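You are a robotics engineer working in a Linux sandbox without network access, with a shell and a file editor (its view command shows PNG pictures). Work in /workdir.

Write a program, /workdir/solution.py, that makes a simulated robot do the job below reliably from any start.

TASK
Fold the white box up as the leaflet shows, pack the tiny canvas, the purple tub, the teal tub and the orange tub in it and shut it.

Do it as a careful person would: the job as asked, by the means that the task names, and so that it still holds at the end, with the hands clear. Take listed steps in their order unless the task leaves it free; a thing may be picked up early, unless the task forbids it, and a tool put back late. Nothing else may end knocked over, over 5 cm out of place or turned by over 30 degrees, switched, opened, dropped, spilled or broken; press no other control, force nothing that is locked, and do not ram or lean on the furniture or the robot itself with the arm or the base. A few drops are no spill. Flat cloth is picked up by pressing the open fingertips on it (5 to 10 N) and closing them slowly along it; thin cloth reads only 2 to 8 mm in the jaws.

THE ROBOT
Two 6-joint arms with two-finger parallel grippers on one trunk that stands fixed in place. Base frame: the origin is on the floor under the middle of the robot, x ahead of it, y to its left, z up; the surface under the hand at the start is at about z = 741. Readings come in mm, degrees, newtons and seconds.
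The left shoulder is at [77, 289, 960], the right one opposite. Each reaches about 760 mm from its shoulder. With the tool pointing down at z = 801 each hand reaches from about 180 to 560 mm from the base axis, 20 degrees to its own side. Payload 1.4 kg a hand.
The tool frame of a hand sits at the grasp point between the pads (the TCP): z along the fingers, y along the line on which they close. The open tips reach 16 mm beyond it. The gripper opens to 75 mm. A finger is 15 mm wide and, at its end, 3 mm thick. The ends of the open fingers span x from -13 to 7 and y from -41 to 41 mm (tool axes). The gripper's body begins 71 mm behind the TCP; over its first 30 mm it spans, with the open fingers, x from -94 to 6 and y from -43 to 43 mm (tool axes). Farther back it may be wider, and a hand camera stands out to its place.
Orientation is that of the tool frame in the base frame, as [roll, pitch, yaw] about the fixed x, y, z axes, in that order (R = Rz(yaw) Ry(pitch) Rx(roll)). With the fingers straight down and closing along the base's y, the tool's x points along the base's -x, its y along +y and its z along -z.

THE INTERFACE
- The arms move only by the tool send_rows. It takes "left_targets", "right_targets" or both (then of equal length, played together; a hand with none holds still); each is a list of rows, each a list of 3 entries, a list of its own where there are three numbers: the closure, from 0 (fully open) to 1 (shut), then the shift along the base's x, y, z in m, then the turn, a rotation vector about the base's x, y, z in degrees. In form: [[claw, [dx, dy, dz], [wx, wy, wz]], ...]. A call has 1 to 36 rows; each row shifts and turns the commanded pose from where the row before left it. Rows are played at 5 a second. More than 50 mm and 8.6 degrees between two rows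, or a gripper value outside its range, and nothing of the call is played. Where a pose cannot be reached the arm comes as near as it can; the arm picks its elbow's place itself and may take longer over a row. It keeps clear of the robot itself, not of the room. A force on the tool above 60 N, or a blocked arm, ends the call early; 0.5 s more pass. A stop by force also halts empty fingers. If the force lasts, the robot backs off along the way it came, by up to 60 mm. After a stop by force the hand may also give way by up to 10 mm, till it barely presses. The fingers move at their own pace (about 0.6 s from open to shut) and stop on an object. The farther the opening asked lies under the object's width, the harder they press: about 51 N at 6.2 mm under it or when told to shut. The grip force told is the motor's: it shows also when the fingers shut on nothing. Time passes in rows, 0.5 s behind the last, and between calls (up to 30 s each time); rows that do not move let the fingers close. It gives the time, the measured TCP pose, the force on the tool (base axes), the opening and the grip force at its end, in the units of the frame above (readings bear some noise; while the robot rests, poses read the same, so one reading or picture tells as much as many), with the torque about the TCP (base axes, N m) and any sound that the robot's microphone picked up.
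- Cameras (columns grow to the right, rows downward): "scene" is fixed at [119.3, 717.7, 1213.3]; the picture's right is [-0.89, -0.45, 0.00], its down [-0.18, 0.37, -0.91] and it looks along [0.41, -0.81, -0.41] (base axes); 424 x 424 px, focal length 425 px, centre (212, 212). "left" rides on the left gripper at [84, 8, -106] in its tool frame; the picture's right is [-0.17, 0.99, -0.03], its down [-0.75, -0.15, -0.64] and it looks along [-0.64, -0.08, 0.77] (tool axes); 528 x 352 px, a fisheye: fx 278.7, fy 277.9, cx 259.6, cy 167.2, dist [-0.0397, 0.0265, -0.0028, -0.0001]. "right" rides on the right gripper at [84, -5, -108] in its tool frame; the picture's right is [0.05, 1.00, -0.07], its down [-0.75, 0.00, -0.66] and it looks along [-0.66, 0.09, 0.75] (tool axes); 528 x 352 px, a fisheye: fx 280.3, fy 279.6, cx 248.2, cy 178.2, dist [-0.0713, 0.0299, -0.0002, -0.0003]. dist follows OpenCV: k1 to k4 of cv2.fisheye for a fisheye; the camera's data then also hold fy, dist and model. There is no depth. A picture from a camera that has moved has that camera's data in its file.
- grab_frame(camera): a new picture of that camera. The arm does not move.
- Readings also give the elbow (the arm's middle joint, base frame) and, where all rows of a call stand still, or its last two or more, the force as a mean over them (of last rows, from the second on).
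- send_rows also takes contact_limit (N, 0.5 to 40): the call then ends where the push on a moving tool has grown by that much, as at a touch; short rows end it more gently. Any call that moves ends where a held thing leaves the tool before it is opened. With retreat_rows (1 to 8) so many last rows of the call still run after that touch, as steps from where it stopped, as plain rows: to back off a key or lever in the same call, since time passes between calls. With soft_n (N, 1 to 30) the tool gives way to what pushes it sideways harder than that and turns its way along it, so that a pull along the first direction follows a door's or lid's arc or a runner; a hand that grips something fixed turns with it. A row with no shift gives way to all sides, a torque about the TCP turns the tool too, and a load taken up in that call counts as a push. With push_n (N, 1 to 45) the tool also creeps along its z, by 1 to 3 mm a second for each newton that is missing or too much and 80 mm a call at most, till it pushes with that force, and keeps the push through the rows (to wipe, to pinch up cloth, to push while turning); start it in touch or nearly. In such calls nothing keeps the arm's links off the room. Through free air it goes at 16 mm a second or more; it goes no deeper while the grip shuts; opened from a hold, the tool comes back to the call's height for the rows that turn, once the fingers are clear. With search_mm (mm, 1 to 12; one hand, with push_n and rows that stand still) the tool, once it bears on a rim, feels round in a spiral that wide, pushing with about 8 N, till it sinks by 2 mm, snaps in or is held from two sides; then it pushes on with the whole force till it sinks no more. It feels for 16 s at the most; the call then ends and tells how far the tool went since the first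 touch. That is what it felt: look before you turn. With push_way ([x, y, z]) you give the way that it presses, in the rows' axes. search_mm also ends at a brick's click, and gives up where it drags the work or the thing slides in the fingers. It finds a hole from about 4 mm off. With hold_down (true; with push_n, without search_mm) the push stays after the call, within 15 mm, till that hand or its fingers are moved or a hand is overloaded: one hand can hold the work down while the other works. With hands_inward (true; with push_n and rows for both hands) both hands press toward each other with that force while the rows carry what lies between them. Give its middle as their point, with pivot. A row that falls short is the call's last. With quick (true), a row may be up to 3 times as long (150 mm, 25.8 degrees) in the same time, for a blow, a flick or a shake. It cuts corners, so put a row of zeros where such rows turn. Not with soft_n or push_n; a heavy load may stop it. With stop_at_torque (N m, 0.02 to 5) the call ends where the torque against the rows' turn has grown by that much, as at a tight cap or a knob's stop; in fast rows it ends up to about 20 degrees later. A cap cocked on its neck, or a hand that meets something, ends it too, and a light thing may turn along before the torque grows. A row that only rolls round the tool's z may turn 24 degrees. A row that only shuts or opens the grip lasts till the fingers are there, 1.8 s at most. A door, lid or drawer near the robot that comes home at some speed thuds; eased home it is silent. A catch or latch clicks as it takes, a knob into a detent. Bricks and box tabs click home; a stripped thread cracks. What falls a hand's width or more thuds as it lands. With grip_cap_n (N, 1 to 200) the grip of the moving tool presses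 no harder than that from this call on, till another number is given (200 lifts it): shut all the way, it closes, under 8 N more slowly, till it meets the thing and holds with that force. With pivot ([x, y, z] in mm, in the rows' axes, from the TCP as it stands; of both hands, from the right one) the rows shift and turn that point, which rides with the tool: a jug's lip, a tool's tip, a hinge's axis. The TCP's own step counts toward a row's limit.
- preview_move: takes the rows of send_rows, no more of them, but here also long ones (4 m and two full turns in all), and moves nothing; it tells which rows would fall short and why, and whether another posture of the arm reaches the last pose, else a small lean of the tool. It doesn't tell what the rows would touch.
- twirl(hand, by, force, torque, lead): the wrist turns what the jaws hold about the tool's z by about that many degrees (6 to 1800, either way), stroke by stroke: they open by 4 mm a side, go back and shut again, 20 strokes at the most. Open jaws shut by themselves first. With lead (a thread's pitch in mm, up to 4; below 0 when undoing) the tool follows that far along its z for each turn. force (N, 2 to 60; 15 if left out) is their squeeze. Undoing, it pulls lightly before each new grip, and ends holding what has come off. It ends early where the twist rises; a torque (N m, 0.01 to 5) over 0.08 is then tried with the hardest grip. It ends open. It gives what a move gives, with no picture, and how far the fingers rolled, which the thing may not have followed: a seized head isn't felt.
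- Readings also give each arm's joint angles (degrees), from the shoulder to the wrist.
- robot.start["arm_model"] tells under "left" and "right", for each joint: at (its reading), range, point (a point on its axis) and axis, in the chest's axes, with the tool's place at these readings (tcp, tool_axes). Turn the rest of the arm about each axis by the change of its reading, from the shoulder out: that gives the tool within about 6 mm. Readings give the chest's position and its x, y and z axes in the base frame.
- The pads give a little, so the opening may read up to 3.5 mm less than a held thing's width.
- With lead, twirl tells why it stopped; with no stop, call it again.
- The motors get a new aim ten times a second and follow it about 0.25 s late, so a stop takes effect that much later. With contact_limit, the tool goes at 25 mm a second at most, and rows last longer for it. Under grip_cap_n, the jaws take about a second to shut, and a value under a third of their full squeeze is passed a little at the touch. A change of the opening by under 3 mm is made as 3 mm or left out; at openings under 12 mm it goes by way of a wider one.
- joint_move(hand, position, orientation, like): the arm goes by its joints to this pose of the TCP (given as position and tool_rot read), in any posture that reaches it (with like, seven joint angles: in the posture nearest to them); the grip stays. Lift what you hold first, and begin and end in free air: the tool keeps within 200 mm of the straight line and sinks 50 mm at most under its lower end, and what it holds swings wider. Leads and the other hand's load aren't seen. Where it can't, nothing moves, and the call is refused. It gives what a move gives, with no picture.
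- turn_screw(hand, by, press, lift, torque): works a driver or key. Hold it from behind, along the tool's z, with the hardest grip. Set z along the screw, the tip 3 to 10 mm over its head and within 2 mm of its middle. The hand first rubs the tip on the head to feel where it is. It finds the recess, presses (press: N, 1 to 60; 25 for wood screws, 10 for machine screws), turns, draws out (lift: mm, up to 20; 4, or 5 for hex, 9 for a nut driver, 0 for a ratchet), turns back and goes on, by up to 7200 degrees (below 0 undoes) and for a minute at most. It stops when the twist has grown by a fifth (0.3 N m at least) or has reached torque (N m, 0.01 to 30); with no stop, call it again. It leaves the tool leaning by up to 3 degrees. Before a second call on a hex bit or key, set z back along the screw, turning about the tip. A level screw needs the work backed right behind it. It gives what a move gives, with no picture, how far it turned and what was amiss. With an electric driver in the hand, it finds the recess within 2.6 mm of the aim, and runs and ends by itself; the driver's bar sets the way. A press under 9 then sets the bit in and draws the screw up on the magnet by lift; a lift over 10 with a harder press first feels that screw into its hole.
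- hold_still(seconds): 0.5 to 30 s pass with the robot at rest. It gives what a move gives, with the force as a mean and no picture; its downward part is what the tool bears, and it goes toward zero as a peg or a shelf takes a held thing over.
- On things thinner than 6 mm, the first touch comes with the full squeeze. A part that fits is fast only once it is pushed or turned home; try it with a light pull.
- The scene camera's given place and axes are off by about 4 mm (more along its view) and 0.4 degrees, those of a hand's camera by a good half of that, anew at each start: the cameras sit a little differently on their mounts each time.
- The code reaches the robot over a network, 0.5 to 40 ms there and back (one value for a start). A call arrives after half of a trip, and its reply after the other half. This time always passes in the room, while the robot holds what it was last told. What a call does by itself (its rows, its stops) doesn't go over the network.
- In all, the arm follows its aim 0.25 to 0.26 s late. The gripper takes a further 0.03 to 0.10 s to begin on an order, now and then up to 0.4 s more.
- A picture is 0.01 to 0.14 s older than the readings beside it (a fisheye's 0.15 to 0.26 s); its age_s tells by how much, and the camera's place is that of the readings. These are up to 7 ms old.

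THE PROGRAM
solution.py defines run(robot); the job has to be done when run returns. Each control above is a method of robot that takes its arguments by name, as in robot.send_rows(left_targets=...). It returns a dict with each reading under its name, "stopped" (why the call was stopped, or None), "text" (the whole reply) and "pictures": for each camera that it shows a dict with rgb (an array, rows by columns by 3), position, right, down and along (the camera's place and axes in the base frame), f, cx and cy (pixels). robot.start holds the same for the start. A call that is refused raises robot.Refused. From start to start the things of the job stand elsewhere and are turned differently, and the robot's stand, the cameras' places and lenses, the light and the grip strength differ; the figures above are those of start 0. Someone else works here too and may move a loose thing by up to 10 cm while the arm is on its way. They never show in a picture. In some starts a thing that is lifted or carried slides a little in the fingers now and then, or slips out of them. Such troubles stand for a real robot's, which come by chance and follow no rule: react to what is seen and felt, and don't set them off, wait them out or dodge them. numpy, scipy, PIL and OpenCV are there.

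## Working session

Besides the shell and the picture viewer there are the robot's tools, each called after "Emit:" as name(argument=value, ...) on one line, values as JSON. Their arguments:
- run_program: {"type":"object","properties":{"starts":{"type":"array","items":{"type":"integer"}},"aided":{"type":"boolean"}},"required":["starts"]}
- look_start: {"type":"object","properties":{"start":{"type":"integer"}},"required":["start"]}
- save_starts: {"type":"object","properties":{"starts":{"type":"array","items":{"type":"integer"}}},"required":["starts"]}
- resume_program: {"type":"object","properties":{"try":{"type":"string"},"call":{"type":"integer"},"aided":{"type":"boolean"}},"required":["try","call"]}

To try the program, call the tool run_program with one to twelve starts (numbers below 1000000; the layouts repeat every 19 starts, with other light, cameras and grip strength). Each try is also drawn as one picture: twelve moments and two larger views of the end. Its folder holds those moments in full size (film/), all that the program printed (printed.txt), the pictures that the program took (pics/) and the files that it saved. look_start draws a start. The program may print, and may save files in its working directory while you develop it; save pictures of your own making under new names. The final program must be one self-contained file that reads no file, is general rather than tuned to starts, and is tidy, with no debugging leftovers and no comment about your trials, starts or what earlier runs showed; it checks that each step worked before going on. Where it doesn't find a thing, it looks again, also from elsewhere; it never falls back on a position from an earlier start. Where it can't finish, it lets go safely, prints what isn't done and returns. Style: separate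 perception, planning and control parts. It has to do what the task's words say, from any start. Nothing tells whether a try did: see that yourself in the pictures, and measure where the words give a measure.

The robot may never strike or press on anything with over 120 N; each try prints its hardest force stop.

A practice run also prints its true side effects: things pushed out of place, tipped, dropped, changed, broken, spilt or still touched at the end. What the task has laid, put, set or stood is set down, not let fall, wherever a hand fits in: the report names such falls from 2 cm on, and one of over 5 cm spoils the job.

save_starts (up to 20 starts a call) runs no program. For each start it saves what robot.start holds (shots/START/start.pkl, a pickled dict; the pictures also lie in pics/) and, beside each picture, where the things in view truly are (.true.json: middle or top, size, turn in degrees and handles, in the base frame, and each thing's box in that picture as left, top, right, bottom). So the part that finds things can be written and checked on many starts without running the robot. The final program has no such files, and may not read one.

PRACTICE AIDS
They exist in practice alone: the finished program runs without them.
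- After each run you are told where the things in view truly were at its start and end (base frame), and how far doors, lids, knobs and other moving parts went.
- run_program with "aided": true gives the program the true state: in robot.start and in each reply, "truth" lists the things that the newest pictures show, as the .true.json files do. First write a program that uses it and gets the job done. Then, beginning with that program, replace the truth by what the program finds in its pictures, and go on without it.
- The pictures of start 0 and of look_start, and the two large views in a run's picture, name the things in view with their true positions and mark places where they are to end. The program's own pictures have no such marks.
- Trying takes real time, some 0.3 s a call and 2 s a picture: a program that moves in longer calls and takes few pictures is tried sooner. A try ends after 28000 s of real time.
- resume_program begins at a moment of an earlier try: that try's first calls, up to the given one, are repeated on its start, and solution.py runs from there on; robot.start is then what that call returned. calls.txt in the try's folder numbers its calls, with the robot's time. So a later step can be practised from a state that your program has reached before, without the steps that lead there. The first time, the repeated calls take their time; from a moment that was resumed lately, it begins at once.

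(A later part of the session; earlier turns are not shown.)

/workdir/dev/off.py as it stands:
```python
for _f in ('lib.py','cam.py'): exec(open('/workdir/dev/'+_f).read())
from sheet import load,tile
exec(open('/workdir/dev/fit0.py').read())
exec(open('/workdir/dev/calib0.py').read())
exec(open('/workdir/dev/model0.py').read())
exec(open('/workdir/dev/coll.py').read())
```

```bash
cd /workdir/dev && cat h.py f.py mx l
```

```text
# ---- dev harness
import pickle, builtins, glob, traceback, time
np.set_printoptions(precision=1,suppress=True,linewidth=220)
_LOG=[]
def log(*a):
    if _LOG: builtins.print(*a,file=_LOG[0],flush=True)
    else: builtins.print(*a)
TRUE={'far side':'left side','near side':'right side','far front ear':'left front ear','near front ear':'right front ear','far back ear':'left back ear','near back ear':'right back ear','front':'front wall','top':'wall top','inner':'inner wall','back':'back wall','lid':'lid','flap':'lid flap','far wing':'left lid wing','near wing':'right lid wing'}
def short(n): return ''.join(w[0] for w in n.split()) if ' ' in n else n
def show(b,names=None): return f"{b.origin} {b.yaw:.1f} "+' '.join(f"{short(n)}={a:.0f}" for n,a in b.angles.items() if abs(a)>0.7 and (names is None or n in names))
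class Spy:
    """wraps the robot: counts calls, stores pictures and truth"""
    def __init__(s,r):
        s.r=r; s.start=r.start; s.Refused=r.Refused; s.n=0; s.shots=[]; s.angles={}; s.box=None; s.items={}; s.o=r.start; s.fresh=set(); s.tilt=0; s.tag=''; s.z=None; s.extra=lambda:None; s.note(r.start)
    def note(s,o):
        T={t['name'].replace('white box ',''):t for t in o.get('truth') or []}
        for k,v in TRUE.items():
            if v in T: s.angles[k]=T[v]['now']; s.fresh.add(k)
        for k,t in T.items():
            if 'tub' in k or 'canvas' in k: s.items[k]=t
        if s.box and 'back wall' not in T:
            if 'lid' in T:
                q=s.box.local(vec(*T['lid']['pivot'])); s.angles['back']=atan2(q[2]-.8,-79.7-q[1]); s.fresh.add('back')
            elif 'lid flap' in T:
                q=s.box.local(vec(*T['lid flap']['pivot']))-vec(0,-79.7,.8); l=np.degrees(np.arccos(np.clip((q[1]**2+q[2]**2-52**2-152.1**2)/2/52/152.1,-1,1)))
                s.angles['lid']=l; s.angles['back']=atan2(q[2],-q[1])-atan2(152.1*sin(l),52+152.1*cos(l)); s.fresh|={'back','lid'}
        if 'white box' in T:
            t=T['white box']; s.tilt=t['tilt']
            if s.z is None or t['foot_top_z'][0]<s.z: s.z=t['foot_top_z'][0]
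            b=Box((0,0,0),0,s.angles); A=[vec(0,0,0)];B=[t['centre']]
            for k,v in TRUE.items():
                if v in T and 'wing' not in k and 'ear' not in k: A.append(b.hinge(k)[0]);B.append(T[v]['pivot'])
            A,B=np.array(A)[:,:2],np.array(B)[:,:2]; a,c=A-A.mean(0),B-B.mean(0); y0=wrap(t['yaw']+180)
            y=atan2(np.sum(a[:,0]*c[:,1]-a[:,1]*c[:,0]),np.sum(a*c)) if len(A)>2 else y0; y=np.clip(y,y0-.5,y0+.5)
            c=np.clip(B.mean(0)-rot_z(y)[:2,:2]@A.mean(0),B[0]-.5,B[0]+.5); s.box=Box((*c,s.z),y,s.angles)
        elif s.box: s.box=s.box.folded(s.angles)
        s.T=T
    def send_rows(s,**k):
        s.n+=1; s.o=o=s.r.send_rows(**k)
        extra=[l for l in o['text'].split('\n') if not l.startswith(('left_','right_','chest','t:')) and 'joints allow' not in l]
        if extra: log(f'#{s.n}',extra)
        return o
    def hold_still(s,**k): s.n+=1; s.o=s.r.hold_still(**k); return s.o
    def preview_move(s,**k): s.n+=1; return s.r.preview_move(**k)
    def grab_frame(s,camera):
        s.n+=1; o=s.r.grab_frame(camera=camera); s.note(o); p=o['pictures'][camera]
        if p: s.shots.append(dict(cam=camera,pic=p,tag=s.tag,n=s.n,o={k:v for k,v in s.o.items() if k not in('pictures','text','truth')},T=s.T,box=s.box and (s.box.origin,s.box.yaw,dict(s.angles)),items=dict(s.items),extra=s.extra()))
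        return o
class Dev:
    def __init__(s,robot,start=None,resume=None):
        s.r=Spy(robot); s.H=Hands(s.r); s.marks={}; s.r.extra=lambda:{h:s.H.arms[h].errors.copy() for h in HANDS}
        if start is not None:
            C=pickle.load(open('/workdir/dev/CAL.pkl','rb'))
            for h in HANDS: s.H.arms[h].errors=C[start,h]['x']
        if resume:
            m=pickle.load(open(glob.glob(f'/workdir/runs/{resume[0]:03d}_start{start}')[0]+'/marks.pkl','rb'))[resume[1]]
            s.H.sent={h:Pose(*m['sent'][h]) for h in HANDS}; s.r.n=resume[1]; s.r.angles=dict(m['box'][2]); s.r.box=Box(*m['box']); s.r.z=m['box'][0][2]
    def look(s,*cams,tag=''):
        s.r.fresh=set(); s.r.tag=tag
        for c in cams or ('scene',): s.r.grab_frame(camera=c)
        b=s.r.box; log(f"   [{len(s.r.shots)-1} #{s.r.n}] {tag}",show(b,s.r.fresh&set(getattr(s,"only",None) or s.r.fresh)),f'TILT {s.r.tilt}' if s.r.tilt else '')
        s.marks[s.r.n]=dict(sent={h:tuple(s.H.sent[h]) for h in HANDS},box=(b.origin,b.yaw,dict(b.angles)),o={k:v for k,v in s.r.o.items() if k not in('pictures','text','truth')}); return b
    def say(s,h,tag='',side=None):
        b=s.r.box; f=lambda p:b.local(p.p+p.R@vec(0,0 if side is None else np.sign(p.R[:,1]@side)*p.gap/2,16))
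        log(f"#{s.r.n} t={s.H.reading['t']:.0f} {tag} {h[0]} aim",f(s.H.aim(h)),'at',f(s.H.pose(h)),'F',s.H.force(h)@b.R,'gap',s.H.read(h).gap)
    def save(s): pickle.dump(s.r.shots,open('shots.pkl','wb')); pickle.dump(s.marks,open('marks.pkl','wb'))
def arm_gap(a,b): return (segment_distance(a[:,None,:3],a[:,None,3:6],b[None,:,:3],b[None,:,3:6])-a[:,None,6]-b[None,:,6]).min()
def body_gap(a,B=(160,785,860)):
    P=a[:,None,:3]+(a[:,None,3:6]-a[:,None,:3])*np.linspace(0,1,5)[:,None]
    return (np.hypot(np.maximum(P[...,0]-B[0],0),np.maximum(np.maximum(B[1]-P[...,2],P[...,2]-B[2]),0))-a[:,None,6]).min()
def point_gap(a,P):
    if not len(P): return 99
    u=a[:,3:6]-a[:,:3]; w=P[:,None]-a[:,:3]; t=np.clip((w*u).sum(-1)/(u*u).sum(-1),0,1); return (norm(w-t[...,None]*u)-a[:,6]).min()
def jway(H,h,goal,start=None):
    arm=H.arms[h]; a=start or H.aim(h); q0,q1=arm.joints(a.p,a.R),arm.joints(goal.p,goal.R); n=int(max(norm(goal.p-a.p)/35,abs(q1-q0).max()/7,norm(turn_of(goal.R@a.R.T))/7))+1
    return [Pose(*arm.chain(q0+(q1-q0)*k/n)[:2],goal.gap) for k in range(1,n+1)]
def hop(H,h,goal,z,rest=1,P=None):
    a=H.aim(h); arm=H.arms[h]; O=np.vstack([H.arms[OTHER[h]].own_bulk(p) for p in (H.aim(OTHER[h]),H.pose(OTHER[h]))]); rng=np.random.default_rng(0); box=H.robot.box
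    P=box.points(); P=P[P[:,2]>box.origin[2]+8][::2]
    def clear(p,full=True):
        C=arm.capsules(p); N=arm.own_bulk(p); c=min(arm_gap(N,O)-5,body_gap(N)-3,(arm.margin(*arm.nominal(p.p,p.R))-1)*10)
        return min(c,point_gap(C,P)-5,(np.minimum(C[:,2],C[:,5])-C[:,6]).min()-box.origin[2]-15) if full else c
    best=None
    for k in range(80):
        z0,z1=(z,z) if k==0 else z+rng.uniform(-15,30+2*k,2)
        up=shifted(a,Z*max(0,z0-a.p[2])); ov=shifted(goal,Z*max(0,z1-goal.p[2])); via=[]
        if k>3 and k%4:
            via=[shifted(p,rng.normal(size=3)*vec(50,60,20)+vec(-15,110*arm.side,15)) for p in [[up],[ov],[up,ov]][k%4-1]]
            if min(arm.margin(p.p,p.R) for p in via)<4: continue
        elif k>3:
            q=(arm.joints(up.p,up.R)+arm.joints(ov.p,ov.R))/2+rng.normal(size=6)*vec(15,12,12,15,15,30)+vec(-15,-10,0,0,0,0); q=np.clip(q,arm.LIMITS[:,0]+6,arm.LIMITS[:,1]-6); via=[Pose(*arm.chain(q)[:2],goal.gap)]
        way=[up]
        for v in via+[ov]: way+=jway(H,h,v,way[-1])
        c=min(clear(p,False) for p in between(a,up,25)+between(goal,ov,25))
        for p in way:
            if best and c<best[0]: break
            c=min(c,clear(p))
        if best is None or c>best[0]: best=(c,way)
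        if c>0: break
    if best[0]<0: log('plan hop',h,'clearance',round(best[0]))
    H.move(h,*best[1],goal,step=45,rest=rest)
def run(robot):
    _LOG.append(open('log.txt','w'))
    st=START if START is not None else {313:0}.get(int(robot.start['left_position'][0]))
    d=Dev(robot,st,RESUME)
    try: main(d,d.H)
    except Exception as e: log('ERR',traceback.format_exc()[-600:] if not isinstance(e,Trouble) else (e,[f.lineno for f in traceback.extract_tb(e.__traceback__)]))
    finally: d.save()
DRY=False
L,Rr='left','right'
WORK=(370,65)
def best_hold(H,h,box,way,pts,gaps=(75,),ob=None,F=10,floor=True):
    arm=H.arms[h]; O=np.vstack([H.arms[OTHER[h]].own_bulk(p) for p in way[::max(1,len(way)//8)]+way[-1:]]); best=None
    P=box.points() if ob is None else ob; P=P[P[:,2]>box.origin[2]+8]; cand=[]
    for (x,y,cost),hd,gap in product(pts,range(-180,180,15),gaps):
        for ln,tw in ([(l,hd) for l in (-30,-15,0,15,30,40)] if gap else [(0,0)]+list(product((15,28),range(0,360,45)))):
            po=tips_at(box.at(x,y,CARD),box.tool(hd,ln,tw),gap); lever=norm((po.R@vec(44,0,182))[:2])
            tips=box.local(po.p+np.array([(0,k*gap/2,16) for k in (-1,1)])@po.R.T)
            cand.append((cost+lever*0.04+floor*max(0,(abs(tips[:,:2])-[74,68]).max()),po,x,y,hd,ln,tw,gap))
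    for cost,po,*info in sorted(cand,key=lambda c:c[0]):
        if best and 15-cost<best[0]: break
        if min(arm.margin(po.p,po.R),arm.margin(po.p+Z*70,po.R))<5: continue
        C=arm.capsules(po); sc=min(arm_gap(arm.own_bulk(po),O)-3,15)-cost
        if best and sc<best[0]: continue
        low=(np.minimum(C[6:,2],C[6:,5])-C[6:,6]).min()-box.origin[2]
        sc=min(sc+cost,body_gap(C),low,point_gap(C,P)+8,arm_gap(arm.own_bulk(arm.pressing(po,-Z*F)),O)-3)-cost
        if best is None or sc>best[0]: best=(sc,po,cost,*info)
    log('plan hold',h,round(best[0]),'cost',round(best[2]),best[3:]); return best[1]
def press(d,H,h,po,F=10):
    hop(H,h,shifted(po,Z*6),po.p[2]+75); H.settle(h,shifted(po,Z*6),within=1.5); po=shifted(H.aim(h),-Z*6); H.move(h,po,H.arms[h].pressing(po,-Z*F),step=5,rest=2); d.say(h,'press'); d.pressed=po
def unpress(H,h,z=75):
    p=H.pose(h)._replace(gap=H.aim(h).gap); H.move(h,p,shifted(p,Z*4),shifted(p,Z*12),shifted(p,Z*z))
def park(H,h,z=870):
    s=H.arms[h].side; hop(H,h,Pose(vec(360,s*330+30,z),tool(0,10),H.aim(h).gap),z-30,rest=0)
def drag(d,H,h=L):
    for k in range(3):
        b=d.look(tag='drag'); goal=b.moved((*WORK,b.origin[2]),0)
        if norm(goal.origin-b.origin)<5 and abs(b.yaw)<1.5: break
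        if k==0: press(d,H,h,tips_at(b.at(0,0,CARD),b.tool(H.arms[h].azimuth(b.origin),10),75),5)
        a=H.aim(h); H.move(h,shifted(turned(a,b.origin,-Z*b.yaw),goal.origin-b.origin),step=10,rest=2); d.say(h,'dragged')
        if DRY: d.r.box=goal
    unpress(H,h)
def side(d,H,s,h,hd,y,lean=7,tops=(125,),F=5):
    b=d.look(tag='side'); name=('far' if s>0 else 'near')+' side'; arm=H.arms[h]
    def P(r,a,gap,fr=0,ft=0,dz=0,fz=0):
        R=b.tool(hd,lean+(s<0)*min(a,120)*0.2,180 if s>0 else 0); out=b.R@X*s; c=b.at(s*(86+r*cos(a)),y,r*sin(a)+0.4+dz); po=pad_at(c,R,gap,out)
        return arm.pressing(po,-(out*cos(a)+Z*sin(a))*fr+(Z*cos(a)-out*sin(a))*ft-Z*fz,c)
    out=b.R@X*s
    way=[P(56,0,60),P(56,0,60,dz=50),P(52,45,60,F,2.5)]+[P(36,a,30,0,3) for a in (90,115,145)]
    ob=np.vstack([b.folded({name:a}).points() for a in (90,145)])
    hold=best_hold(H,OTHER[h],b,way,[(s*x,yy,max(0,-x)*.03+abs(yy-y)*.04) for x in (-55,-35,-15,5) for yy in (-35,-15,0,15,35)],ob=ob)
    park(H,h); press(d,H,OTHER[h],hold,10); hov=P(56,0,60,dz=6); hop(H,h,hov,hov.p[2]+50)
    b=d.look(h,tag='hover'); H.move(h,P(56,0,60,dz=6))
    a0=0
    for k in range(4):
        H.move(h,P(57,0,60,dz=6),rest=1); H.move(h,P(56,0,60,fz=2),step=4,rest=1); dz=-52*sin(a0); H.move(h,P(52,a0,60,F,dz=dz-1.5,fz=3),step=6,rest=1); d.say(h,'pushed',out); H.move(h,P(52,a0,60,F,dz=dz),step=1.5)
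        H.move(h,*[P(52,a,60,F,2.5*min(1,a/30),dz) for a in np.linspace(a0,30 if a0<2 else 55,4)],step=5); d.look(h,tag='lifted')
        H.move(h,P(56,30 if a0<2 else 45,60),P(62,20,60)); b=d.look(h,tag='free')
        a0=b.angles[name] if not DRY else 20
        if a0>12: break
    else: raise Trouble('no lift')
    dep=min(14,52*sin(a0)-3)
    H.move(h,P(58,a0,30,dz=-dep-6*sin(a0)),*[P(52,a,30,3*cos(a),2.5*min(1,(a-a0)/20),-dep) for a in np.linspace(a0,85,7)],step=8); d.say(h,'85',out); d.look(h,tag='85')
    for top in tops:
        H.move(h,*[P(36,a,30,0,3) for a in np.linspace(90,top,4)],step=8,rest=1); H.settle(h,P(36,top,30),most=25); d.say(h,'top',out); d.look(h,tag=f'top {top}')
        H.move(h,*[P(36,a,30) for a in np.linspace(top,80,4)],P(40,45,75),rest=1); d.look(h,tag='rest')
    H.move(h,P(40,45,75,dz=45)); park(H,h); unpress(H,OTHER[h])

def ear(d,H,s,e,h,R,top=145,r=38,z=24):
    b=d.r.box; name=('far' if s>0 else 'near')+(' front ear' if e>0 else ' back ear'); arm=H.arms[h]
    def P(a,f=0,off=5,r=r):
        u=vec(-s*sin(a),e*cos(a),0); n=vec(-s*cos(a),-e*sin(a),0); c=b.at(*(vec(s*90,e*77,z)+u*r-n*off))
        return arm.pressing(tips_at(c,R,0),b.R@n*f)
    return [P(-12)]+[P(a,0.3+a/120) for a in np.linspace(0,top,9)],P(top),[P(a) for a in np.linspace(top,65,5)],name
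def ears(d,H,e,h,specs):
    b=d.look(tag='ears'); E=[ear(d,H,s,e,h,b.tool(*t)) for s,t in specs]
    way=[p for x in E for p in x[0][::3]+[shifted(x[0][0],Z*40)]]
    hold=best_hold(H,OTHER[h],b,way,[(x,-e*y,0) for x in (-20,0,20) for y in (30,50,105,160)],floor=False)
    park(H,h); press(d,H,OTHER[h],hold,10)
    for s,t in specs:
        b=d.look(OTHER[h],tag='ear'); fw,top,bk,name=ear(d,H,s,e,h,b.tool(*t))
        hop(H,h,fw[0],fw[0].p[2]+45); H.move(h,*fw[1:],step=12,rest=1); d.say(h,name); d.look(h,tag='top'); H.settle(h,top,within=2,most=15); d.look(h,tag='top')
        H.move(h,*bk,shifted(bk[-1],Z*45),rest=1); d.look(h,tag='rest')
    park(H,h); d.look(OTHER[h],'scene'); unpress(H,OTHER[h])
#!/bin/bash
cd /workdir/dev; cat ../src/[a-d]_*.py h.py "$@" > ../solution.py; python3 dry2.py
#!/bin/bash
./lg $1 | tr '|' '\n' | sed -E 's/\[([2-4][0-9]{2})[0-9.]* (-?[0-9]+)[0-9.]* 7[0-9][0-9]\]/[\1 \2]/'
```

```bash
cd /workdir/dev && cat g.py x1.py x2.py
```

```text
WIDTH={'far side':52,'near side':52,'far wing':45.3,'near wing':45.3,'flap':45.2,'top':54.3}
SPEC={'far side':(L,-1,-20),'near side':(L,1,20),'far wing':(Rr,1,16),'near wing':(Rr,-1,-16),'flap':(Rr,1,0),'top':(L,-1,-35)}
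class Astride:
    def __init__(s,H,b,name,d):
        s.h,s.flip,along=SPEC[name]; s.arm=H.arms[s.h]; o,ax=b.hinge(name); s.u=np.cross(Z,ax); s.az=atan2(s.u[1],s.u[0]); s.w=WIDTH[name]; s.d=d
        s.A=o+ax*along-s.u*(d+3)+Z*0.8
    def pose(s,lean,gap,F=0,at=0):
        R=tool(s.az+90*s.flip,lean,s.az); ey=s.u*cos(lean)+Z*sin(lean); po=Pose(s.A+ey*(3+gap/2)-R[:,2]*16,R,gap)
        return s.arm.pressing(po,-Z*F,s.A+ey*at) if F else po
    def point(s,a,r):
        E=vec(s.d+3+r*cos(a)+.8*sin(a),r*sin(a)-.8*cos(a)-.8); return norm(E),atan2(E[1],E[0])
    def edge(s,a,depth):
        rho,pol=s.point(a,s.w); return pol-np.degrees(np.arcsin(min(1,depth/rho))),np.sqrt(max(rho**2-depth**2,0))-3
def place(d,H,name,dd,lean,gap,F,at,z=65):
    b=d.look(tag=name); S=Astride(H,b,name,dd); h=S.h
    hov=shifted(S.pose(lean,gap),Z*5)
    if z: hop(H,h,hov,hov.p[2]+z)
    else: H.move(h,hov,rest=1)
    H.settle(h,hov,within=1.2); H.move(h,shifted(H.aim(h),-Z*6),S.pose(lean,gap,F,at),step=5,rest=1); d.say(h,'placed',-S.u)
    S.rep=lambda t:d.look(h,tag=f"{t} gap {H.read(h).gap} f {H.reading[h+'_grip_force']} Fz {H.force(h)[2]:.0f} pin {(H.pose(h).p+H.pose(h).R@vec(0,-np.sign(H.pose(h).R[:,1]@S.u)*(H.read(h).gap/2+3),16)-S.A)@np.c_[S.u,Z]}")
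    return S
def angle(b,name): return b.angles[name]+(name=='top')*b.angles['inner']
def soft(H,h,*ps,**k):
    try: H.move(h,*ps,**k)
    except Trouble as e:
        if 'left the tool' not in str(e): raise
def lift(d,H,name,F=18,dd=0,top=40,cap=200,z=65):
    w=WIDTH[name]+dd; S=place(d,H,name,dd,-1.5,w+4,F,w/2,z); h=S.h
    H.move(h,S.pose(-1.5,w,F,w/2)._replace(gap=w-3),rest=1,grip_cap_n=cap); S.rep('closed')
    soft(H,h,*[S.pose(l,w,F)._replace(gap=w-3) for l in np.linspace(0,top,7)],rest=1); S.rep('top')
    H.move(h,S.pose(top,w+8,F),S.pose(top*.6,70,F),S.pose(4,75,F),S.pose(4,75,1),shifted(S.pose(4,75),Z*5)); return angle(S.rep('open'),name)
def most_lean(S,F):
    for top in range(56,28,-4):
        if min(S.arm.margin(*S.arm.nominal(*S.pose(top,g,F)[:2])) for g in (30,60))>3: return top
    return 28
def stroke(d,H,name,a0,goal,F=18,z=0,hold=10):
    w=WIDTH[name]; S=place(d,H,name,min(w+3,70-w*cos(a0)),0,75,F,0,z); h=S.h; top=most_lean(S,F)
    rho,pol=S.point(a0,w); dep=rho*sin(pol); way=[]
    for a in np.arange(a0,150,6.):
        l,g=S.edge(a,dep-np.clip((a-max(a0,50))/3.5,0,9))
        if l>top or a>90+l or a>goal: break
        way.append(S.pose(l,g,F)._replace(gap=g-np.clip((70-a)/10,0,3))); last=(a,l,g)
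    full=a>90+l-3 and last[0]<goal
    if full:
        r=(S.d+3)*sin(last[1])
        for a in np.linspace(last[0],goal,5)[1:]:
            rho,l=S.point(a,r); way.append(S.pose(l,rho-3,F+3,rho*0.3*(a-90)/75)); last=(a,l,rho-3,r)
    soft(H,h,way[0],*way,rest=hold if full else 1,grip_cap_n=200); S.rep(f'top {np.round(last)}')
    H.move(h,*[S.pose(l,g,F) for l,g in zip(np.linspace(max(last[1],30),20,6),np.linspace(last[2]+4,75,6))],S.pose(1,75,F),S.pose(1,75,1),shifted(S.pose(1,75),Z*5)); return angle(d.look(h),name) if not DRY else .56*(last[0]-12)
def finish(d,H,name,goal,need,z=65):
    a=angle(d.r.box,name)
    for t in range(6):
        if a>=need: break
        a=stroke(d,H,name,a,goal,z=z*(t==0))
    h=SPEC[name][0]; H.move(h,shifted(H.aim(h),Z*65))
def ear(d,H,name,h,flip,goal=155,a_s=35):
    b=d.look(tag=name); s=1 if 'far' in name else -1; e=1 if 'front' in name else -1; sn=name.split()[0]+' side'; arm=H.arms[h]
    def P(a,side,gap):
        return Pose(b.folded({name:a,sn:side}).on(name,(s*136.8,e*110,.8)),b.tool(e*(s*max(a,a_s)-90*flip),12*(s>0),0),gap)
    a0,s0=b.angles[name],b.angles[sn]
    over=shifted(P(a0,s0,60),Z*30); hop(H,h,over,over.p[2]+20); H.move(h,P(a0,s0,60),P((a0+a_s)/2,s0,40),P(a_s,89,20),P(a_s,89,0),step=12,rest=2,grip_cap_n=200); log('gap',H.read(h).gap)
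    A=[a for a in np.linspace(a_s,goal,12)]; n=next((i for i,a in enumerate(A) if arm.margin(*arm.nominal(*P(a,89,0)[:2]))<3),12); A=A[:n]
    soft(H,h,*[P(a,89,0) for a in A],rest=8); d.look(h,tag=f'top {A[-1]:.0f} {H.read(h).gap} {H.force(h)}')
    back=.58*(A[-1]-12); soft(H,h,*[P(a,89,0) for a in np.linspace(A[-1],back+10,5)]); H.grip(h,30); H.move(h,shifted(H.aim(h),Z*40)); d.look(h,tag='rest')
def hold(d,H,h,y,lean=25,x=0):
    b=d.look(); press(d,H,h,tips_at(b.at(x,y,CARD),b.tool(0,lean,-90*H.arms[h].side),0),15)
def tipof(p,b): return b.local(p.p+p.R@vec(0,-(p.gap/2+1.5),16))
def front(d,H,x=-52):
    d.only=['front','top','inner','far side','far front ear','near side','near front ear']
    h=L; arm=H.arms[h]; b=d.look(tag='front'); m0=angle(b,'top')
    def T(f,m,r):
        t=12; return vec(x,79.7+52*cos(f)+4.6*cos(f+t)+r*cos(f+m)+2*sin(f+m),.8+52*sin(f)+4.6*sin(f+t)+r*sin(f+m)-1*cos(f+m))
    def P(t,lean,gap,F=(0,0)):
        R=b.tool(0,lean,-90); c=b.at(*t); po=Pose(c-R@vec(0,-(gap/2+1.5),16),R,gap); return arm.pressing(po,b.R@vec(0,*F),c)
    e=T(0,m0,50); st=P(vec(x,e[1]+20,max(e[2]-10,6)),40,0); hop(H,h,st,st.p[2]+60); H.settle(h,st,within=1.5); H.move(h,P(vec(x,e[1],max(e[2]-10,6)),40,0),step=8)
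    bias=np.zeros(3)
    for f,m,r,lean,gap,F in ((3,55,31,40,0,(-2,.5)),(25,52,33,40,0,(-1.5,.3)),(50,52,33,35,0,(-1.7,0)),(72,52,33,25,30,(-1.5,-.8)),(88,52,33,15,55,(-1.3,-1.3)),(90,60,33,5,55,(-1.3,-2.5)),(90,68,33,0,55,(-1,-3)),(90,77,33,0,55,(-.5,-3)),(90,88,33,0,55,(-.3,-3.5)),(90,100,33,0,50,(0,-3.5)),(90,112,33,0,45,(0.3,-3.5)),(90,125,33,0,36,(.5,-4)),(90,140,33,0,26,(.5,-3))):
        t=T(f,m,r); H.move(h,P(t+bias,lean,gap,F),step=8,rest=1); at=tipof(H.pose(h),b); err=t-at
        bias=np.clip(bias+.6*err,-8,8)
        if m in (60,88,112,140): d.look(Rr,tag=f'{f,m} err {err} Fz {H.force(h)[2]}')
        if H.force(h)[2]>25: raise Trouble('jam')
    def Q(z,lean,gap):
        R=b.tool(0,lean,180); return Pose(b.at(x,77.5,z)-R[:,2]*16,R,gap)
    H.move(h,Q(30,0,13),Q(28,25,13),step=8,rest=1); H.grip(h,0,rest=5,grip_cap_n=7); d.look(Rr,tag=f'lean {H.force(h)} {H.read(h).gap}')
    for z in (10,3,-3,-9,-15):
        H.move(h,Q(z,25,0),step=4,rest=2); d.look(Rr,tag=f'{z} {tipof(H.pose(h),b)} {H.force(h)} {H.read(h).gap}')
        if H.force(h)[2]>35 or 'click' in H.reading['text']: break
    H.move(h,H.pose(h)._replace(gap=0)); H.grip(h,40); H.move(h,shifted(H.aim(h),Z*65)); d.look(h,Rr,tag='rest')
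def pinch_front(d,H,x=-40):
    b=d.look(); po=tips_at(b.at(x,77.4,30),b.tool(0),30); hop(H,L,shifted(po,Z*35),po.p[2]+60); H.settle(L,shifted(po,Z*35),within=2); H.move(L,shifted(H.aim(L),-Z*35),rest=1); H.grip(L,0,rest=2,grip_cap_n=30); H.move(L,shifted(H.aim(L),-Z*4))
def lid_T(bk,l,r,off=3): return vec(0,-79.7-52*cos(bk)-r*cos(bk+l)-off*sin(bk+l),.8+52*sin(bk)+r*sin(bk+l)-1*cos(bk+l))
def lid_P(H,b,t,lean,F=(0,0)):
    R=b.tool(0,lean,90); c=b.at(*t); return H.arms[Rr].pressing(Pose(c-R[:,2]*16,R,0),b.R@vec(0,*F),c)
START=11; RESUME=(44,419)
def main(d,H):
    d.only=['back','lid','flap','far wing','near wing','far back ear','near back ear']
    b=d.look(tag='flap'); h=Rr; arm=H.arms[h]
    def G(a,gap): return Pose(b.folded({'back':a}).on('flap',(0,-320,.8)),b.R@rot_x(-(a-5)*.7)@tool(0,35,0),gap)
    o=shifted(G(0,40),Z*35); hop(H,h,o,o.p[2]+30); H.move(h,G(0,40),rest=1); H.grip(h,0,rest=2); H.move(h,*[G(a,0) for a in range(5,56,5)],rest=3); d.look(h,tag='lifted')
    H.move(h,*[G(a,0) for a in (50,40,30,20)]); H.grip(h,40); H.move(h,shifted(H.aim(h),Z*50)); b=d.look(h,'scene',tag='rest'); a0,l0=b.angles['back']+14*DRY,b.angles['lid']
    e=lid_T(a0,l0,152); e[2]=max(6,e[2]-25); st=lid_P(H,b,e+vec(0,-20,0),48); hop(H,h,st,st.p[2]+90); H.move(h,lid_P(H,b,e+vec(0,20,0),48))
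    for bk,l,r,lean in ((25,8,122,48),(45,8,118,45),(70,8,118,35),(90,8,118,30)):
        H.move(h,lid_P(H,b,lid_T(bk,l,r),lean,(.7,.3)),step=15,rest=1); d.look(h,tag=f'{bk,l}')
    H.move(h,*[lid_P(H,b,lid_T(bk,5,118),lean) for bk,lean in ((70,35),(45,45),(20,48))],step=15,rest=3); d.look(h,tag='rest')
    shut(d,H)
def shut(d,H):
    b=d.look(); h=Rr; arm=H.arms[h]; bias=np.zeros(3)
    def P(t,lean,gap,F=(0,0)):
        R=b.tool(0,lean,90); c=b.at(*t); return arm.pressing(Pose(c-R@vec(0,gap/2+1.5,16),R,gap),b.R@vec(0,*F),c)
    def go(bk,l,r,lean,gap,F):
        t=lid_T(bk,l,r,2); H.move(h,P(t+bias,lean,gap,F),step=10,rest=1); p=H.pose(h); err=t-b.local(p.p+p.R@vec(0,p.gap/2+1.5,16)); bias[:]=np.clip(bias+.6*err,-8,8)
        d.look(Rr,L,tag=f'{bk,l} err {err} Fz {H.force(h)[2]}')
        if H.force(h)[2]>25: raise Trouble('jam')
    Q=lambda y,z:tips_at(b.at(0,y,z),b.tool(0,45,-90),0)
    for a in ((40,5,115,48,0,(.5,.3)),(60,8,100,45,30,(1,.3)),(80,10,70,45,60,(1.3,0)),(90,14,52,45,60,(2,-.3)),(91,25,50,45,60,(2,-1))): go(*a)
    H.grip(L,30); H.move(L,shifted(H.aim(L),Z*35)); H.move(L,Q(110,70),Q(84,42))
    for a in ((91,38,50,45,60,(2,-1.5)),(91,52,50,45,60,(1.5,-2)),(91,66,50,35,57,(1,-2))): go(*a)
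    H.move(L,Q(110,50),Q(105,76),Q(67,76),step=10,rest=1); H.settle(L,Q(67,76),within=1.5); d.say(L,'tuck'); d.look(Rr,L,tag='tuck')
    go(91,76,50,27,55,(2,-3)); H.move(L,Q(110,80)); go(91,84,50,20,54,(1,-4)); go(91,91,50,15,53,(1,-8))
    H.grip(h,75); unpress(H,h,30); d.look(h,L,tag='30'); H.move(h,shifted(H.aim(h),vec(0,-60,110)),rest=25); d.look(h,L,'scene',tag='rest')
START=11; RESUME=(29,285)
def main(d,H):
    d.only=['far side','far front ear','near side','near front ear']
    h=L; arm=H.arms[h]; hold(d,H,Rr,-165)
    for s,F in ((-1,25),(1,25)):
        b=d.look(); R=b.tool(-90,8 if s<0 else 0,0)
        def P(a,r=42,off=4): return tips_at(b.at(s*(86+r*cos(a)+off*sin(a)),25,r*sin(a)+.8-1*cos(a)),R,0)
        hop(H,h,P(65),b.origin[2]+100); H.move(h,*[arm.pressing(P(a),b.R@vec(-s*sin(a),0,cos(a))*3) for a in np.linspace(75,140,8)],rest=1)
        for k in range(2): H.move(h,arm.pressing(H.pose(h)._replace(gap=0),b.R@vec(-s*.2,0,-1)*F),step=5,rest=3)
        d.look(h,Rr,tag=f'F {F} {H.force(h)} {tipof(H.pose(h),b)}')
        H.move(h,H.pose(h)._replace(gap=0),step=5); H.move(h,*[P(a) for a in np.linspace(140,65,10)],shifted(P(65),Z*50)); d.look(h,Rr,tag='rest')
    d.only=['top','inner']; unpress(H,Rr)
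    a=lift(d,H,'top',top=46,dd=-3)+12*DRY; H.move(L,shifted(H.aim(L),Z*50))
    d.only=[n for n in PANELS if 'side' in n or 'back' in n]
    hold(d,H,L,110,10); ear(d,H,'far back ear',Rr,1,165); ear(d,H,'near back ear',Rr,-1,165); unpress(H,L)
    d.only=[n for n in PANELS if 'side' in n or 'front' in n]+['top','inner']
    hold(d,H,Rr,-165); ear(d,H,'far front ear',L,1,158); ear(d,H,'near front ear',L,-1,158); unpress(H,Rr)
    hold(d,H,Rr,-38,15,-10); front(d,H); unpress(H,Rr); pinch_front(d,H)
    d.only=None; d.look('scene',L,Rr)
```

```bash
cd /workdir/dev && cat dry2.py o.py lg sheet.py z.py; ./l 47 | tail -40
```

```text
import sys,os,pickle,json,glob,numpy as np
g={}; exec(compile(open('/workdir/solution.py').read(),'/workdir/solution.py','exec'),g); globals().update({k:v for k,v in g.items() if not k.startswith('__')})
class Fake:
    class Refused(Exception): pass
    def __init__(s,o,sent=None):
        s.start=o; s.o=dict(o); s.n=0; s.H=Hands(s); s.S={h:Pose(*(sent or s.H.sent)[h]) for h in HANDS}
    def send_rows(s,left_targets=None,right_targets=None,**k):
        s.n+=1; T=dict(left=left_targets,right=right_targets); w=bd=99
        for i in range(len(left_targets or right_targets)):
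            for h in HANDS:
                if T[h]: c,d,r=T[h][i]; s.S[h]=Pose(s.S[h].p+vec(*d)*1000,rot(r)@s.S[h].R,75*(1-c))
            C=[s.H.arms[h].capsules(s.S[h]) for h in HANDS]; w=min(w,arm_gap(*C)); bd=min(bd,*map(body_gap,C))
        if w<3 or bd<6: print('call',s.n,'arm gap %.0f'%w,'body %.0f'%bd,s.S['left'].p,s.S['right'].p)
        for h in HANDS: s.o[h+'_position']=list(s.S[h].p); s.o[h+'_tool_rot']=list(Rotation.from_matrix(s.S[h].R).as_euler('xyz',degrees=True)); s.o[h+'_finger_gap']=s.S[h].gap
        s.o['text']='t:'; s.o['stopped']=None; return dict(s.o)
    def grab_frame(s,camera): s.n+=1; return dict(pictures={camera:None})
    def hold_still(s,seconds): s.n+=1; return dict(s.o)
sent=None; a=START or 0
if RESUME:
    m=pickle.load(open(glob.glob(f'/workdir/runs/{RESUME[0]:03d}_start{a}')[0]+'/marks.pkl','rb'))[RESUME[1]]; o=m['o']; sent=m['sent']
else:
    o=pickle.load(open(f'/workdir/shots/{a}/start.pkl','rb')); o['truth']=json.load(open(f'/workdir/shots/{a}/pics/000_scene.true.json'))['things']
os.makedirs('/tmp/dry',exist_ok=True); os.chdir('/tmp/dry'); g['DRY']=True; f=Fake(o,sent); f.n=RESUME[1] if RESUME else 0; run(f); t=open('log.txt').read(); print('calls',f.n,t[t.find('ERR'):] if 'ERR' in t else '',*[l for l in t.split('\n') if l.startswith('plan')],sep='\n')
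import glob
for _f in sorted(glob.glob('/workdir/src/[a-d]_*.py'))+['/workdir/dev/h.py','/workdir/dev/f.py']: exec(compile(open(_f).read(),_f,'exec'))
class _R: start=pickle.load(open('/workdir/shots/11/start.pkl','rb'))
H=Hands(_R)
#!/usr/bin/env python3
import sys,re
sys.path.insert(0,'/workdir/dev')
from sheet import rundir
s=open(rundir(sys.argv[1] if len(sys.argv)>1 else 'last')+'/log.txt').read()
s=re.sub(r'\n {3,}',' |',s); s=re.sub(r' +',' ',s).replace('[ ','[').replace(' ]',']').replace('. ',' ').replace('.]',']').replace('.0,','').replace('.0]',']')
print(s)
import sys,pickle,cv2,numpy as np,glob
def load(run):
    return pickle.load(open(rundir(run)+'/shots.pkl','rb'))
def rundir(run):
    run=str(run); r,_,st=run.partition(':')
    if r=='last': r=max(int(s.split('/')[-1].split('_')[0]) for s in glob.glob('/workdir/runs/*'))
    return sorted(glob.glob(f'/workdir/runs/{int(r):03d}_start{st or "*"}'))[0]
def tile(ims,cols):
    H=max(i.shape[0] for i in ims);W=max(i.shape[1] for i in ims)
    rows=(len(ims)+cols-1)//cols; out=np.zeros((rows*H,cols*W,3),np.uint8)
    for k,i in enumerate(ims): out[k//cols*H:k//cols*H+i.shape[0],k%cols*W:k%cols*W+i.shape[1]]=i
    return out
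if __name__=='__main__':
    S=load(sys.argv[1]); sel=eval(sys.argv[2]) if len(sys.argv)>2 and sys.argv[2]!='all' else range(len(S)); sc=float(sys.argv[3]) if len(sys.argv)>3 else 1
    ims=[]
    for k in [k for k in sel if k<len(S)]:
        s=S[k]; im=s['pic']['rgb'][:,:,::-1]
        if s['cam']!='scene': im=im[::-1,::-1]
        else: im=im[72:]
        im=(255*(im/255.)**0.8).astype(np.uint8)
        im=cv2.resize(im,None,fx=sc,fy=sc,interpolation=cv2.INTER_CUBIC if sc>1 else cv2.INTER_AREA)
        cv2.putText(im,f"{k} #{s['n']} {s['cam']} {s['tag']}",(4,14),0,0.5,(0,255,255),1); ims.append(im)
    cv2.imwrite('/workdir/v/s.png',tile(ims,min(len(ims),max(1,int(1600/(528*sc))))))
import pickle,sys,cv2,numpy as np
from sheet import rundir
S=pickle.load(open(rundir(sys.argv[1])+'/shots.pkl','rb')); out=[]
for i,x0,y0,x1,y1 in eval(sys.argv[2]):
    im=(S[i]['pic']['rgb'] if S[i]['cam']=='scene' else S[i]['pic']['rgb'][::-1,::-1])[y0:y1,x0:x1,::-1]; k=float(sys.argv[3])/im.shape[0]; out.append(cv2.resize(im,(int(im.shape[1]*k),int(sys.argv[3])),interpolation=cv2.INTER_CUBIC))
cv2.imwrite('/workdir/v/s.png',np.hstack(out))
 [0 #420] flap [358 67] 2.2 fbe=87 nbe=90 
[1 #425] lifted [357 65] 2.0 back=42 lid=15 flap=70 fw=90 nw=89 
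[3 #430] rest [358 64] 2.4 back=10 lid=-2 flap=81 fw=90 nw=89 
[4 #434] (25, 8) [358 64] 2.4 back=30 lid=5 flap=81 fw=90 nw=89 
[5 #436] (45, 8) [358 64] 2.4 back=44 lid=10 flap=81 fw=90 nw=89 TILT 1 
[6 #438] (70, 8) [358 64] 2.4 back=67 lid=11 flap=81 fw=90 nw=89 TILT 1 
[7 #440] (90, 8) [358 65] 2.4 back=87 lid=10 flap=81 fw=90 nw=89 
[8 #442] rest [358 64] 2.4 back=29 flap=81 fw=90 nw=89 
[9 #443] [358 65] 2.3 back=28 flap=81 fw=90 nbe=90 nw=89 
[11 #446] (40, 5) err [0.7 4.1 4.2] Fz -0.2 [358 65] 2.4 back=43 flap=81 fw=90 nbe=90 nw=89 
[13 #449] (60, 8) err [0.6 -0.6 -0.1] Fz -0.1 [358 65] 2.3 back=63 lid=3 flap=81 fw=90 nbe=90 nw=89 
[15 #452] (80, 10) err [-0.3 -2 -0.8] Fz -0.3 [358 65] 2.3 back=83 lid=6 flap=81 fbe=89 fw=90 nbe=90 nw=89 
[17 #455] (90, 14) err [-0.8 -0.2 -0.3] Fz 0.6 [358 65] 2.2 back=90 lid=12 flap=81 fbe=90 fw=90 nbe=90 nw=89 
[19 #458] (91, 25) err [-1.5 0.9 1.8] Fz 0.5 [358 65] 2.7 back=90 lid=23 fbe=90 fw=90 nbe=90 nw=89 
[21 #464] (91, 38) err [1.3 0.8 2.3] Fz 0.6 [398 76] 2.5 back=45 lid=6 fbe=88 nbe=90 nw=89 TILT 44 
[23 #467] (91, 52) err [0.6 2 2.6] Fz 1.1 [398 76] 2.5 back=45 lid=6 fbe=88 nbe=90 nw=89 TILT 44 
[25 #470] (91, 66) err [0.4 0.5 0.8] Fz 0.3 [398 76] 2.5 back=45 lid=6 fbe=88 nbe=90 nw=89 TILT 44
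#472 t=589 tuck l aim [-41.7 55.2 79.9] at [-41.1 57.8 78.5] F [1.2 0.5 -0.4] gap 6.2 
[27 #474] tuck [399 57] 2.5 back=45 lid=6 fbe=88 nbe=90 nw=89 TILT 44 
[29 #477] (91, 76) err [-1.2 2.4 2.5] Fz -0.5 [399 58] 2.5 back=45 lid=6 fbe=88 fw=90 nbe=90 nw=89 TILT 46 
[31 #481] (91, 84) err [-0.6 2.4 2.2] Fz 1.0 [395 103] 2.5 back=45 lid=6 fbe=88 fw=90 nbe=90 nw=89 TILT 44 
[33 #484] (91, 91) err [-1.4 6.9 8.3] Fz 0.0 [395 103] 2.5 back=45 lid=6 fbe=88 nbe=90 nw=89 TILT 44 
[35 #488] 30 [395 103] 2.5 back=45 lid=6 fbe=88 nbe=90 nw=89 TILT 44 
[38 #492] rest [395 103] 2.5 back=45 lid=6 fbe=88 nbe=90 nw=89 TILT 44
```

```bash
cd /workdir/dev && cat fit0.py calib0.py t4.py cam.py model0.py
```

```text
from scipy.optimize import least_squares
from scipy import ndimage
HALF=[(0,-186),(29,-186),(31,-188),(64,-188),(66,-186),(81,-186),(83.3,-138),None,(90,-136.2),(126.3,-136.2),(136.8,-117),(136.8,-78),(138,-76),(138,76),(136.8,78),(136.8,114.3),(127,132.6),(100,132.6),None,(95,139.2),(110,152.7),(120,168.5),(128,185.5),(128,262.3),(86,278.5),None,(77.8,288),(67.2,329),(0,329)]
def outline(half=None,step=5.0):
    half=half or HALF; P=[];N=[];I=[]
    for k,(a,b) in enumerate(zip(half,half[1:])):
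        if a is None or b is None: continue
        a,b=V(*a),V(*b); L=np.linalg.norm(b-a)
        if L<6: continue
        n=max(1,int(round((L-4)/step))); d=(b-a)/L
        for t in 2+(np.arange(n)+.5)/n*(L-4):
            for s in (1,-1): P.append([s*(a+d*t)[0],(a+d*t)[1],0]); N.append([s*d[1],-d[0],0]); I.append(k)
    return np.array(P),np.array(N),np.array(I)
def find_edges(cam,L,P,N,reach):
    uv=cam.project(P); T=np.cross(N,[0,0,1.]); t=cam.project(P+T)-uv; n=np.c_[t[:,1],-t[:,0]]; n/=np.linalg.norm(n,axis=1,keepdims=True)+1e-9
    n*=np.sign(np.sum(n*(cam.project(P+N)-uv),1))[:,None]
    s=np.arange(-reach-4,reach+4.01,0.5); m=(uv[:,None]+s[None,:,None]*n[:,None]).astype(np.float32)
    prof=cv2.remap(L,m[...,0],m[...,1],cv2.INTER_LINEAR,borderValue=(0,0,0))
    lg=np.log(prof+4); ch=lg[...,0]-lg[...,2]; br=prof.max(-1)
    k=6; ins=slice(0,-2*k); out=slice(2*k,None)
    ok=(br[:,ins]>70)&(br[:,out]>60)&(ch[:,out]-ch[:,ins]>0.2)
    g=(prof[:,k-1:-k-1,2]-prof[:,k+1:len(s)-k+1,2])/(prof[:,ins,2]+10)
    sc=np.where(ok,g,0); j=np.clip(sc.argmax(1),1,sc.shape[1]-2); i=np.arange(len(P))
    a,b,c=g[i,j-1],g[i,j],g[i,j+1]
    off=s[k:-k][j]+0.5*np.clip(0.5*(a-c)/np.minimum(a-2*b+c,-1e-6),-1,1)
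    good=(sc[i,j]>0.06)&(((P-cam.p)@cam.R)[:,2]>20)
    return good,uv+off[:,None]*n,n
def fit_view(pic,c0,R0,half=None,reaches=(25,12,6,3,3)):
    cam=Cam(pic); L=cv2.GaussianBlur(cam.rgb.astype(np.float32),(0,0),0.7)
    P,N,I=outline(half); P=P@R0.T+c0; N=N@R0.T
    P=P+np.where(np.sum((cam.p-P)*N,1)>0,0.0,1.0)[:,None]*V(0,0,1)
    p0,Rc=cam.p.copy(),cam.R.copy(); x=np.zeros(6)
    def put(x): cam.p=p0+x[:3]; cam.R=rv(x[3:])@Rc
    for reach in reaches:
        g,uv,n=find_edges(cam,L,P,N,reach)
        if g.sum()<20: return None
        def res(x):
            put(x); return np.r_[np.sum((cam.project(P[g])-uv[g])*n[g],1),x[:3]/60,x[3:]/20]
        r=least_squares(res,x,loss='cauchy',f_scale=max(0.5,reach/6)); x=r.x; put(x)
    e=r.fun[:-6]; cov=np.linalg.inv(r.jac.T@r.jac)*0.3**2
    mm=np.sum((cam.project(P[g]+N[g])-cam.project(P[g]))*n[g],1)
    return dict(cam=cam,x=x,cov=cov,n=g.sum(),rms=np.median(abs(e))*1.48,sd=np.sqrt(np.diag(cov)),P=P[g],uv=uv[g],nn=n[g],e=e,emm=-e/mm,idx=np.nonzero(g)[0])
def true_box(T):
    t=T['white box']; c=V(*t['centre']); 
    loc={'right back ear':(111.8,105),'right lid wing':(103.1,211.3),'back wall':(0,105.7),'right side':(112.1,0),'right front ear':(111.7,-106.5),'lid':(0,207.9),'front wall':(0,-105.8),'wall top':(0,-134),'inner wall':(0,-162),'lid flap':(0,305.8),'white box':(0,0)}
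    for k in list(loc):
        if 'right' in k: loc[k.replace('right','left')]=(-loc[k][0],loc[k][1])
    A=np.array([loc[k] for k in loc if k in T]);B=np.array([T[k]['centre'][:2] for k in loc if k in T])
    a,b=A-A.mean(0),B-B.mean(0); y=np.degrees(np.arctan2(np.sum(a[:,0]*b[:,1]-a[:,1]*b[:,0]),np.sum(a*b)))
    c[:2]=B.mean(0)-rz(y)[:2,:2]@A.mean(0); return c,y
TIP=V(6.3,38.75,15.5)
def find_tip(cam,p,R,y):
    """cam nominal, p,R read tool pose; returns pixel of the finger's tip or None"""
    c=cam.project(p+R@V(TIP[0],y,TIP[2])); d=cam.project(p+R@V(TIP[0]-8,y+np.sign(y)*1.5,TIP[2]-5))-c; d/=np.linalg.norm(d); n=V(d[1],-d[0])
    a,b=np.meshgrid(np.arange(-24,24.1,.25),np.arange(-22,34,.25)); m=(c+a[...,None]*n+b[...,None]*d).astype(np.float32)
    g=cv2.GaussianBlur(cv2.remap(cam.rgb.max(2).astype(np.float32),m[...,0],m[...,1],cv2.INTER_LINEAR),(0,0),2)
    dark=np.percentile(g[-40:],15); bg=np.median(g[:40])
    if bg<dark*1.6+15: return None
    for _ in range(2):
        lab,k=ndimage.label(g<(dark+bg)/2); ids=lab[-1][lab[-1]>0]
        if not len(ids): return None
        M=lab==np.bincount(ids).argmax(); w=M.sum(1); top=np.argmax(w>=8)
        if top<12 or top>len(w)-50: return None
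        col=int(np.nonzero(M[top+6])[0].mean())
        bg=np.median(g[max(top-16,0):top-8,max(col-10,0):col+10]); dark=np.median(g[top+16:top+32][M[top+16:top+32]])
    if not (16<w[top+10]<42 and 36<w[top+40]<80): return None
    return c+a[0][M[top+6]].mean()*n+b[top,0]*d
from off import *
np.set_printoptions(precision=2)
out=[]
for i in range(20):
    d=pickle.load(open(f'../shots/{i}/start.pkl','rb'))
    for h in HANDS:
        c=Cam(d['pictures'][h]); p=V(*d[h+'_position']); R=Rot.from_euler('xyz',d[h+'_tool_rot'],degrees=True).as_matrix()
        t=[find_tip(c,p,R,s*39) for s in (-1,1)]
        if t[0] is None or t[1] is None: continue
        r=c.rays(np.array(t))@R; o=(c.p-p)@R
        l=np.linalg.lstsq(np.c_[-r[0],r[1]],V(0,78,0),rcond=None)[0]; out.append(o+(r[0]*l[0]+r[1]*l[1])/2)
print(np.mean(out,0),np.std(out,0))
CAL={}
mu=np.r_[np.zeros(9),0,-.9,.65,.8,np.zeros(9)]; sd=np.r_[.7,1,1,1.5,1.5,1.5,6,3,4,.4,.4,.2,.3,1.5,1.5,1.5,2.5,2.5,2.5,.4,.4,.4]
for run in ('4:0','4:11','4:3'):
    S=load(run); c0,y=true_box(S[-1]['truth']); Rb=rz(y)
    for h in HANDS:
        ds=[];T=[]
        for s in S:
            if s['cam']!=h: continue
            d=s['o'];c=Cam(s['pic']);p=V(*d[h+'_position']); R=Rot.from_euler('xyz',d[h+'_tool_rot'],degrees=True).as_matrix()
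            t=[find_tip(c,p,R,k*39) for k in (-1,1)]
            if t[0] is not None and t[1] is not None: T.append(t)
            f=fit_view(s['pic'],c0,Rb)
            if f is None or f['rms']>0.8 or f['n']<70: continue
            ds.append((p,R,(c.p-p)@R,R.T@c.R,f['cam'].p,f['cam'].R,np.linalg.inv(np.linalg.cholesky(f['cov']*6+np.diag([.35,.35,.35,.08,.08,.08])**2))))
        T=np.median(T,0); mo=np.mean([d[2] for d in ds],0); mR=Rot.from_matrix([d[3] for d in ds]).mean().as_matrix()
        def res(x):
            r=[(x-mu)/sd]; o=mo+x[16:19]; M=rv(x[19:22])@mR
            for p,R,_,_,cp,cR,W in ds:
                tp,tR=true_pose(h,x,p,R); r.append(W@np.r_[tp+tR@o-cp,logr(tR@M@cR.T)])
            r.append((c.lens((np.array([TIP*[1,-1,1],TIP])-o)@M)-T).ravel()/0.15)
            return np.concatenate(r)
        r=least_squares(res,mu,loss='soft_l1',f_scale=2); print(run,h,r.x,np.sqrt(np.mean(r.fun[22:]**2)).round(2),r.fun[-4:])
        CAL[int(run[2:]),h]=dict(x=r.x,o=mo+r.x[16:19],M=rv(r.x[19:22])@mR)
pickle.dump(CAL,open('CAL.pkl','wb'))
class Cam:
    def __init__(s,pic):
        s.rgb=pic['rgb']; s.p=np.array(pic['position'],float)
        u,_,vt=np.linalg.svd(np.c_[pic['right'],pic['down'],pic['along']]); s.R=u@vt
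        s.f=V(pic['f'],pic.get('fy',pic['f'])); s.c=V(pic['cx'],pic['cy']); s.k=pic.get('dist')
    def lens(s,X):
        if s.k is None: return X[...,:2]/np.maximum(X[...,2:],1e-6)*s.f+s.c
        r=np.maximum(np.hypot(X[...,0],X[...,1]),1e-9); t=np.arctan2(r,X[...,2]); t2=t*t; k=s.k
        return X[...,:2]*(t*(1+t2*(k[0]+t2*(k[1]+t2*(k[2]+t2*k[3]))))/r)[...,None]*s.f+s.c
    def project(s,P): return s.lens((np.asarray(P,float)-s.p)@s.R)
    def rays(s,uv):
        x=(np.asarray(uv,float)-s.c)/s.f
        if s.k is None: d=np.concatenate([x,np.ones(x.shape[:-1]+(1,))],-1); d/=np.linalg.norm(d,axis=-1,keepdims=True)
        else:
            td=np.maximum(np.linalg.norm(x,axis=-1),1e-9); t=td.copy(); k=s.k
            for _ in range(8):
                t2=t*t; t=t-(t*(1+t2*(k[0]+t2*(k[1]+t2*(k[2]+t2*k[3]))))-td)/(1+t2*(3*k[0]+t2*(5*k[1]+t2*(7*k[2]+9*t2*k[3]))))
            d=np.concatenate([x*(np.sin(t)/td)[...,None],np.cos(t)[...,None]],-1)
        return d@s.R.T
    def on_plane(s,uv,z):
        d=s.rays(uv); return s.p+d*((z-s.p[2])/d[...,2])[...,None]
# x: 0-5 offsets, 6-8 base, 9-10 tilt, 11-12 sag, 13-15 link lengths
def true_pose(h,x,p,R):
    q=ik(h,p,R); _,_,P,A=fk(h,q,True)
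    w=[(0.45,(P[3]+P[4])/2),(0.4,P[4]+R[:,2]*10),(0.7,P[4]+R[:,2]*80)]
    dq=x[:6].copy()
    for k,i in enumerate((3,4)): dq[i]+=x[11+k]*sum(np.cross(c-P[i],V(0,0,-9.81e-3*m))@A[i] for m,c in w[k:])
    p,R,P,A=fk(h,q+dq,True)
    for k in range(3): e=P[k+2]-P[k+1]; p=p+x[13+k]*e/np.linalg.norm(e)
    T=rx(x[9])@ry(x[10])
    return P[0]+x[6:9]+T@(p-P[0]),T@R
def motor_pose(h,x,p,R):
    a,B=p.copy(),R.copy()
    for _ in range(3):
        if ik(h,a,B) is None: raise RuntimeError(f'unreachable {h} {p}')
        tp,tR=true_pose(h,x,a,B); a=a+p-tp; B=R@tR.T@B
    return a,B
```

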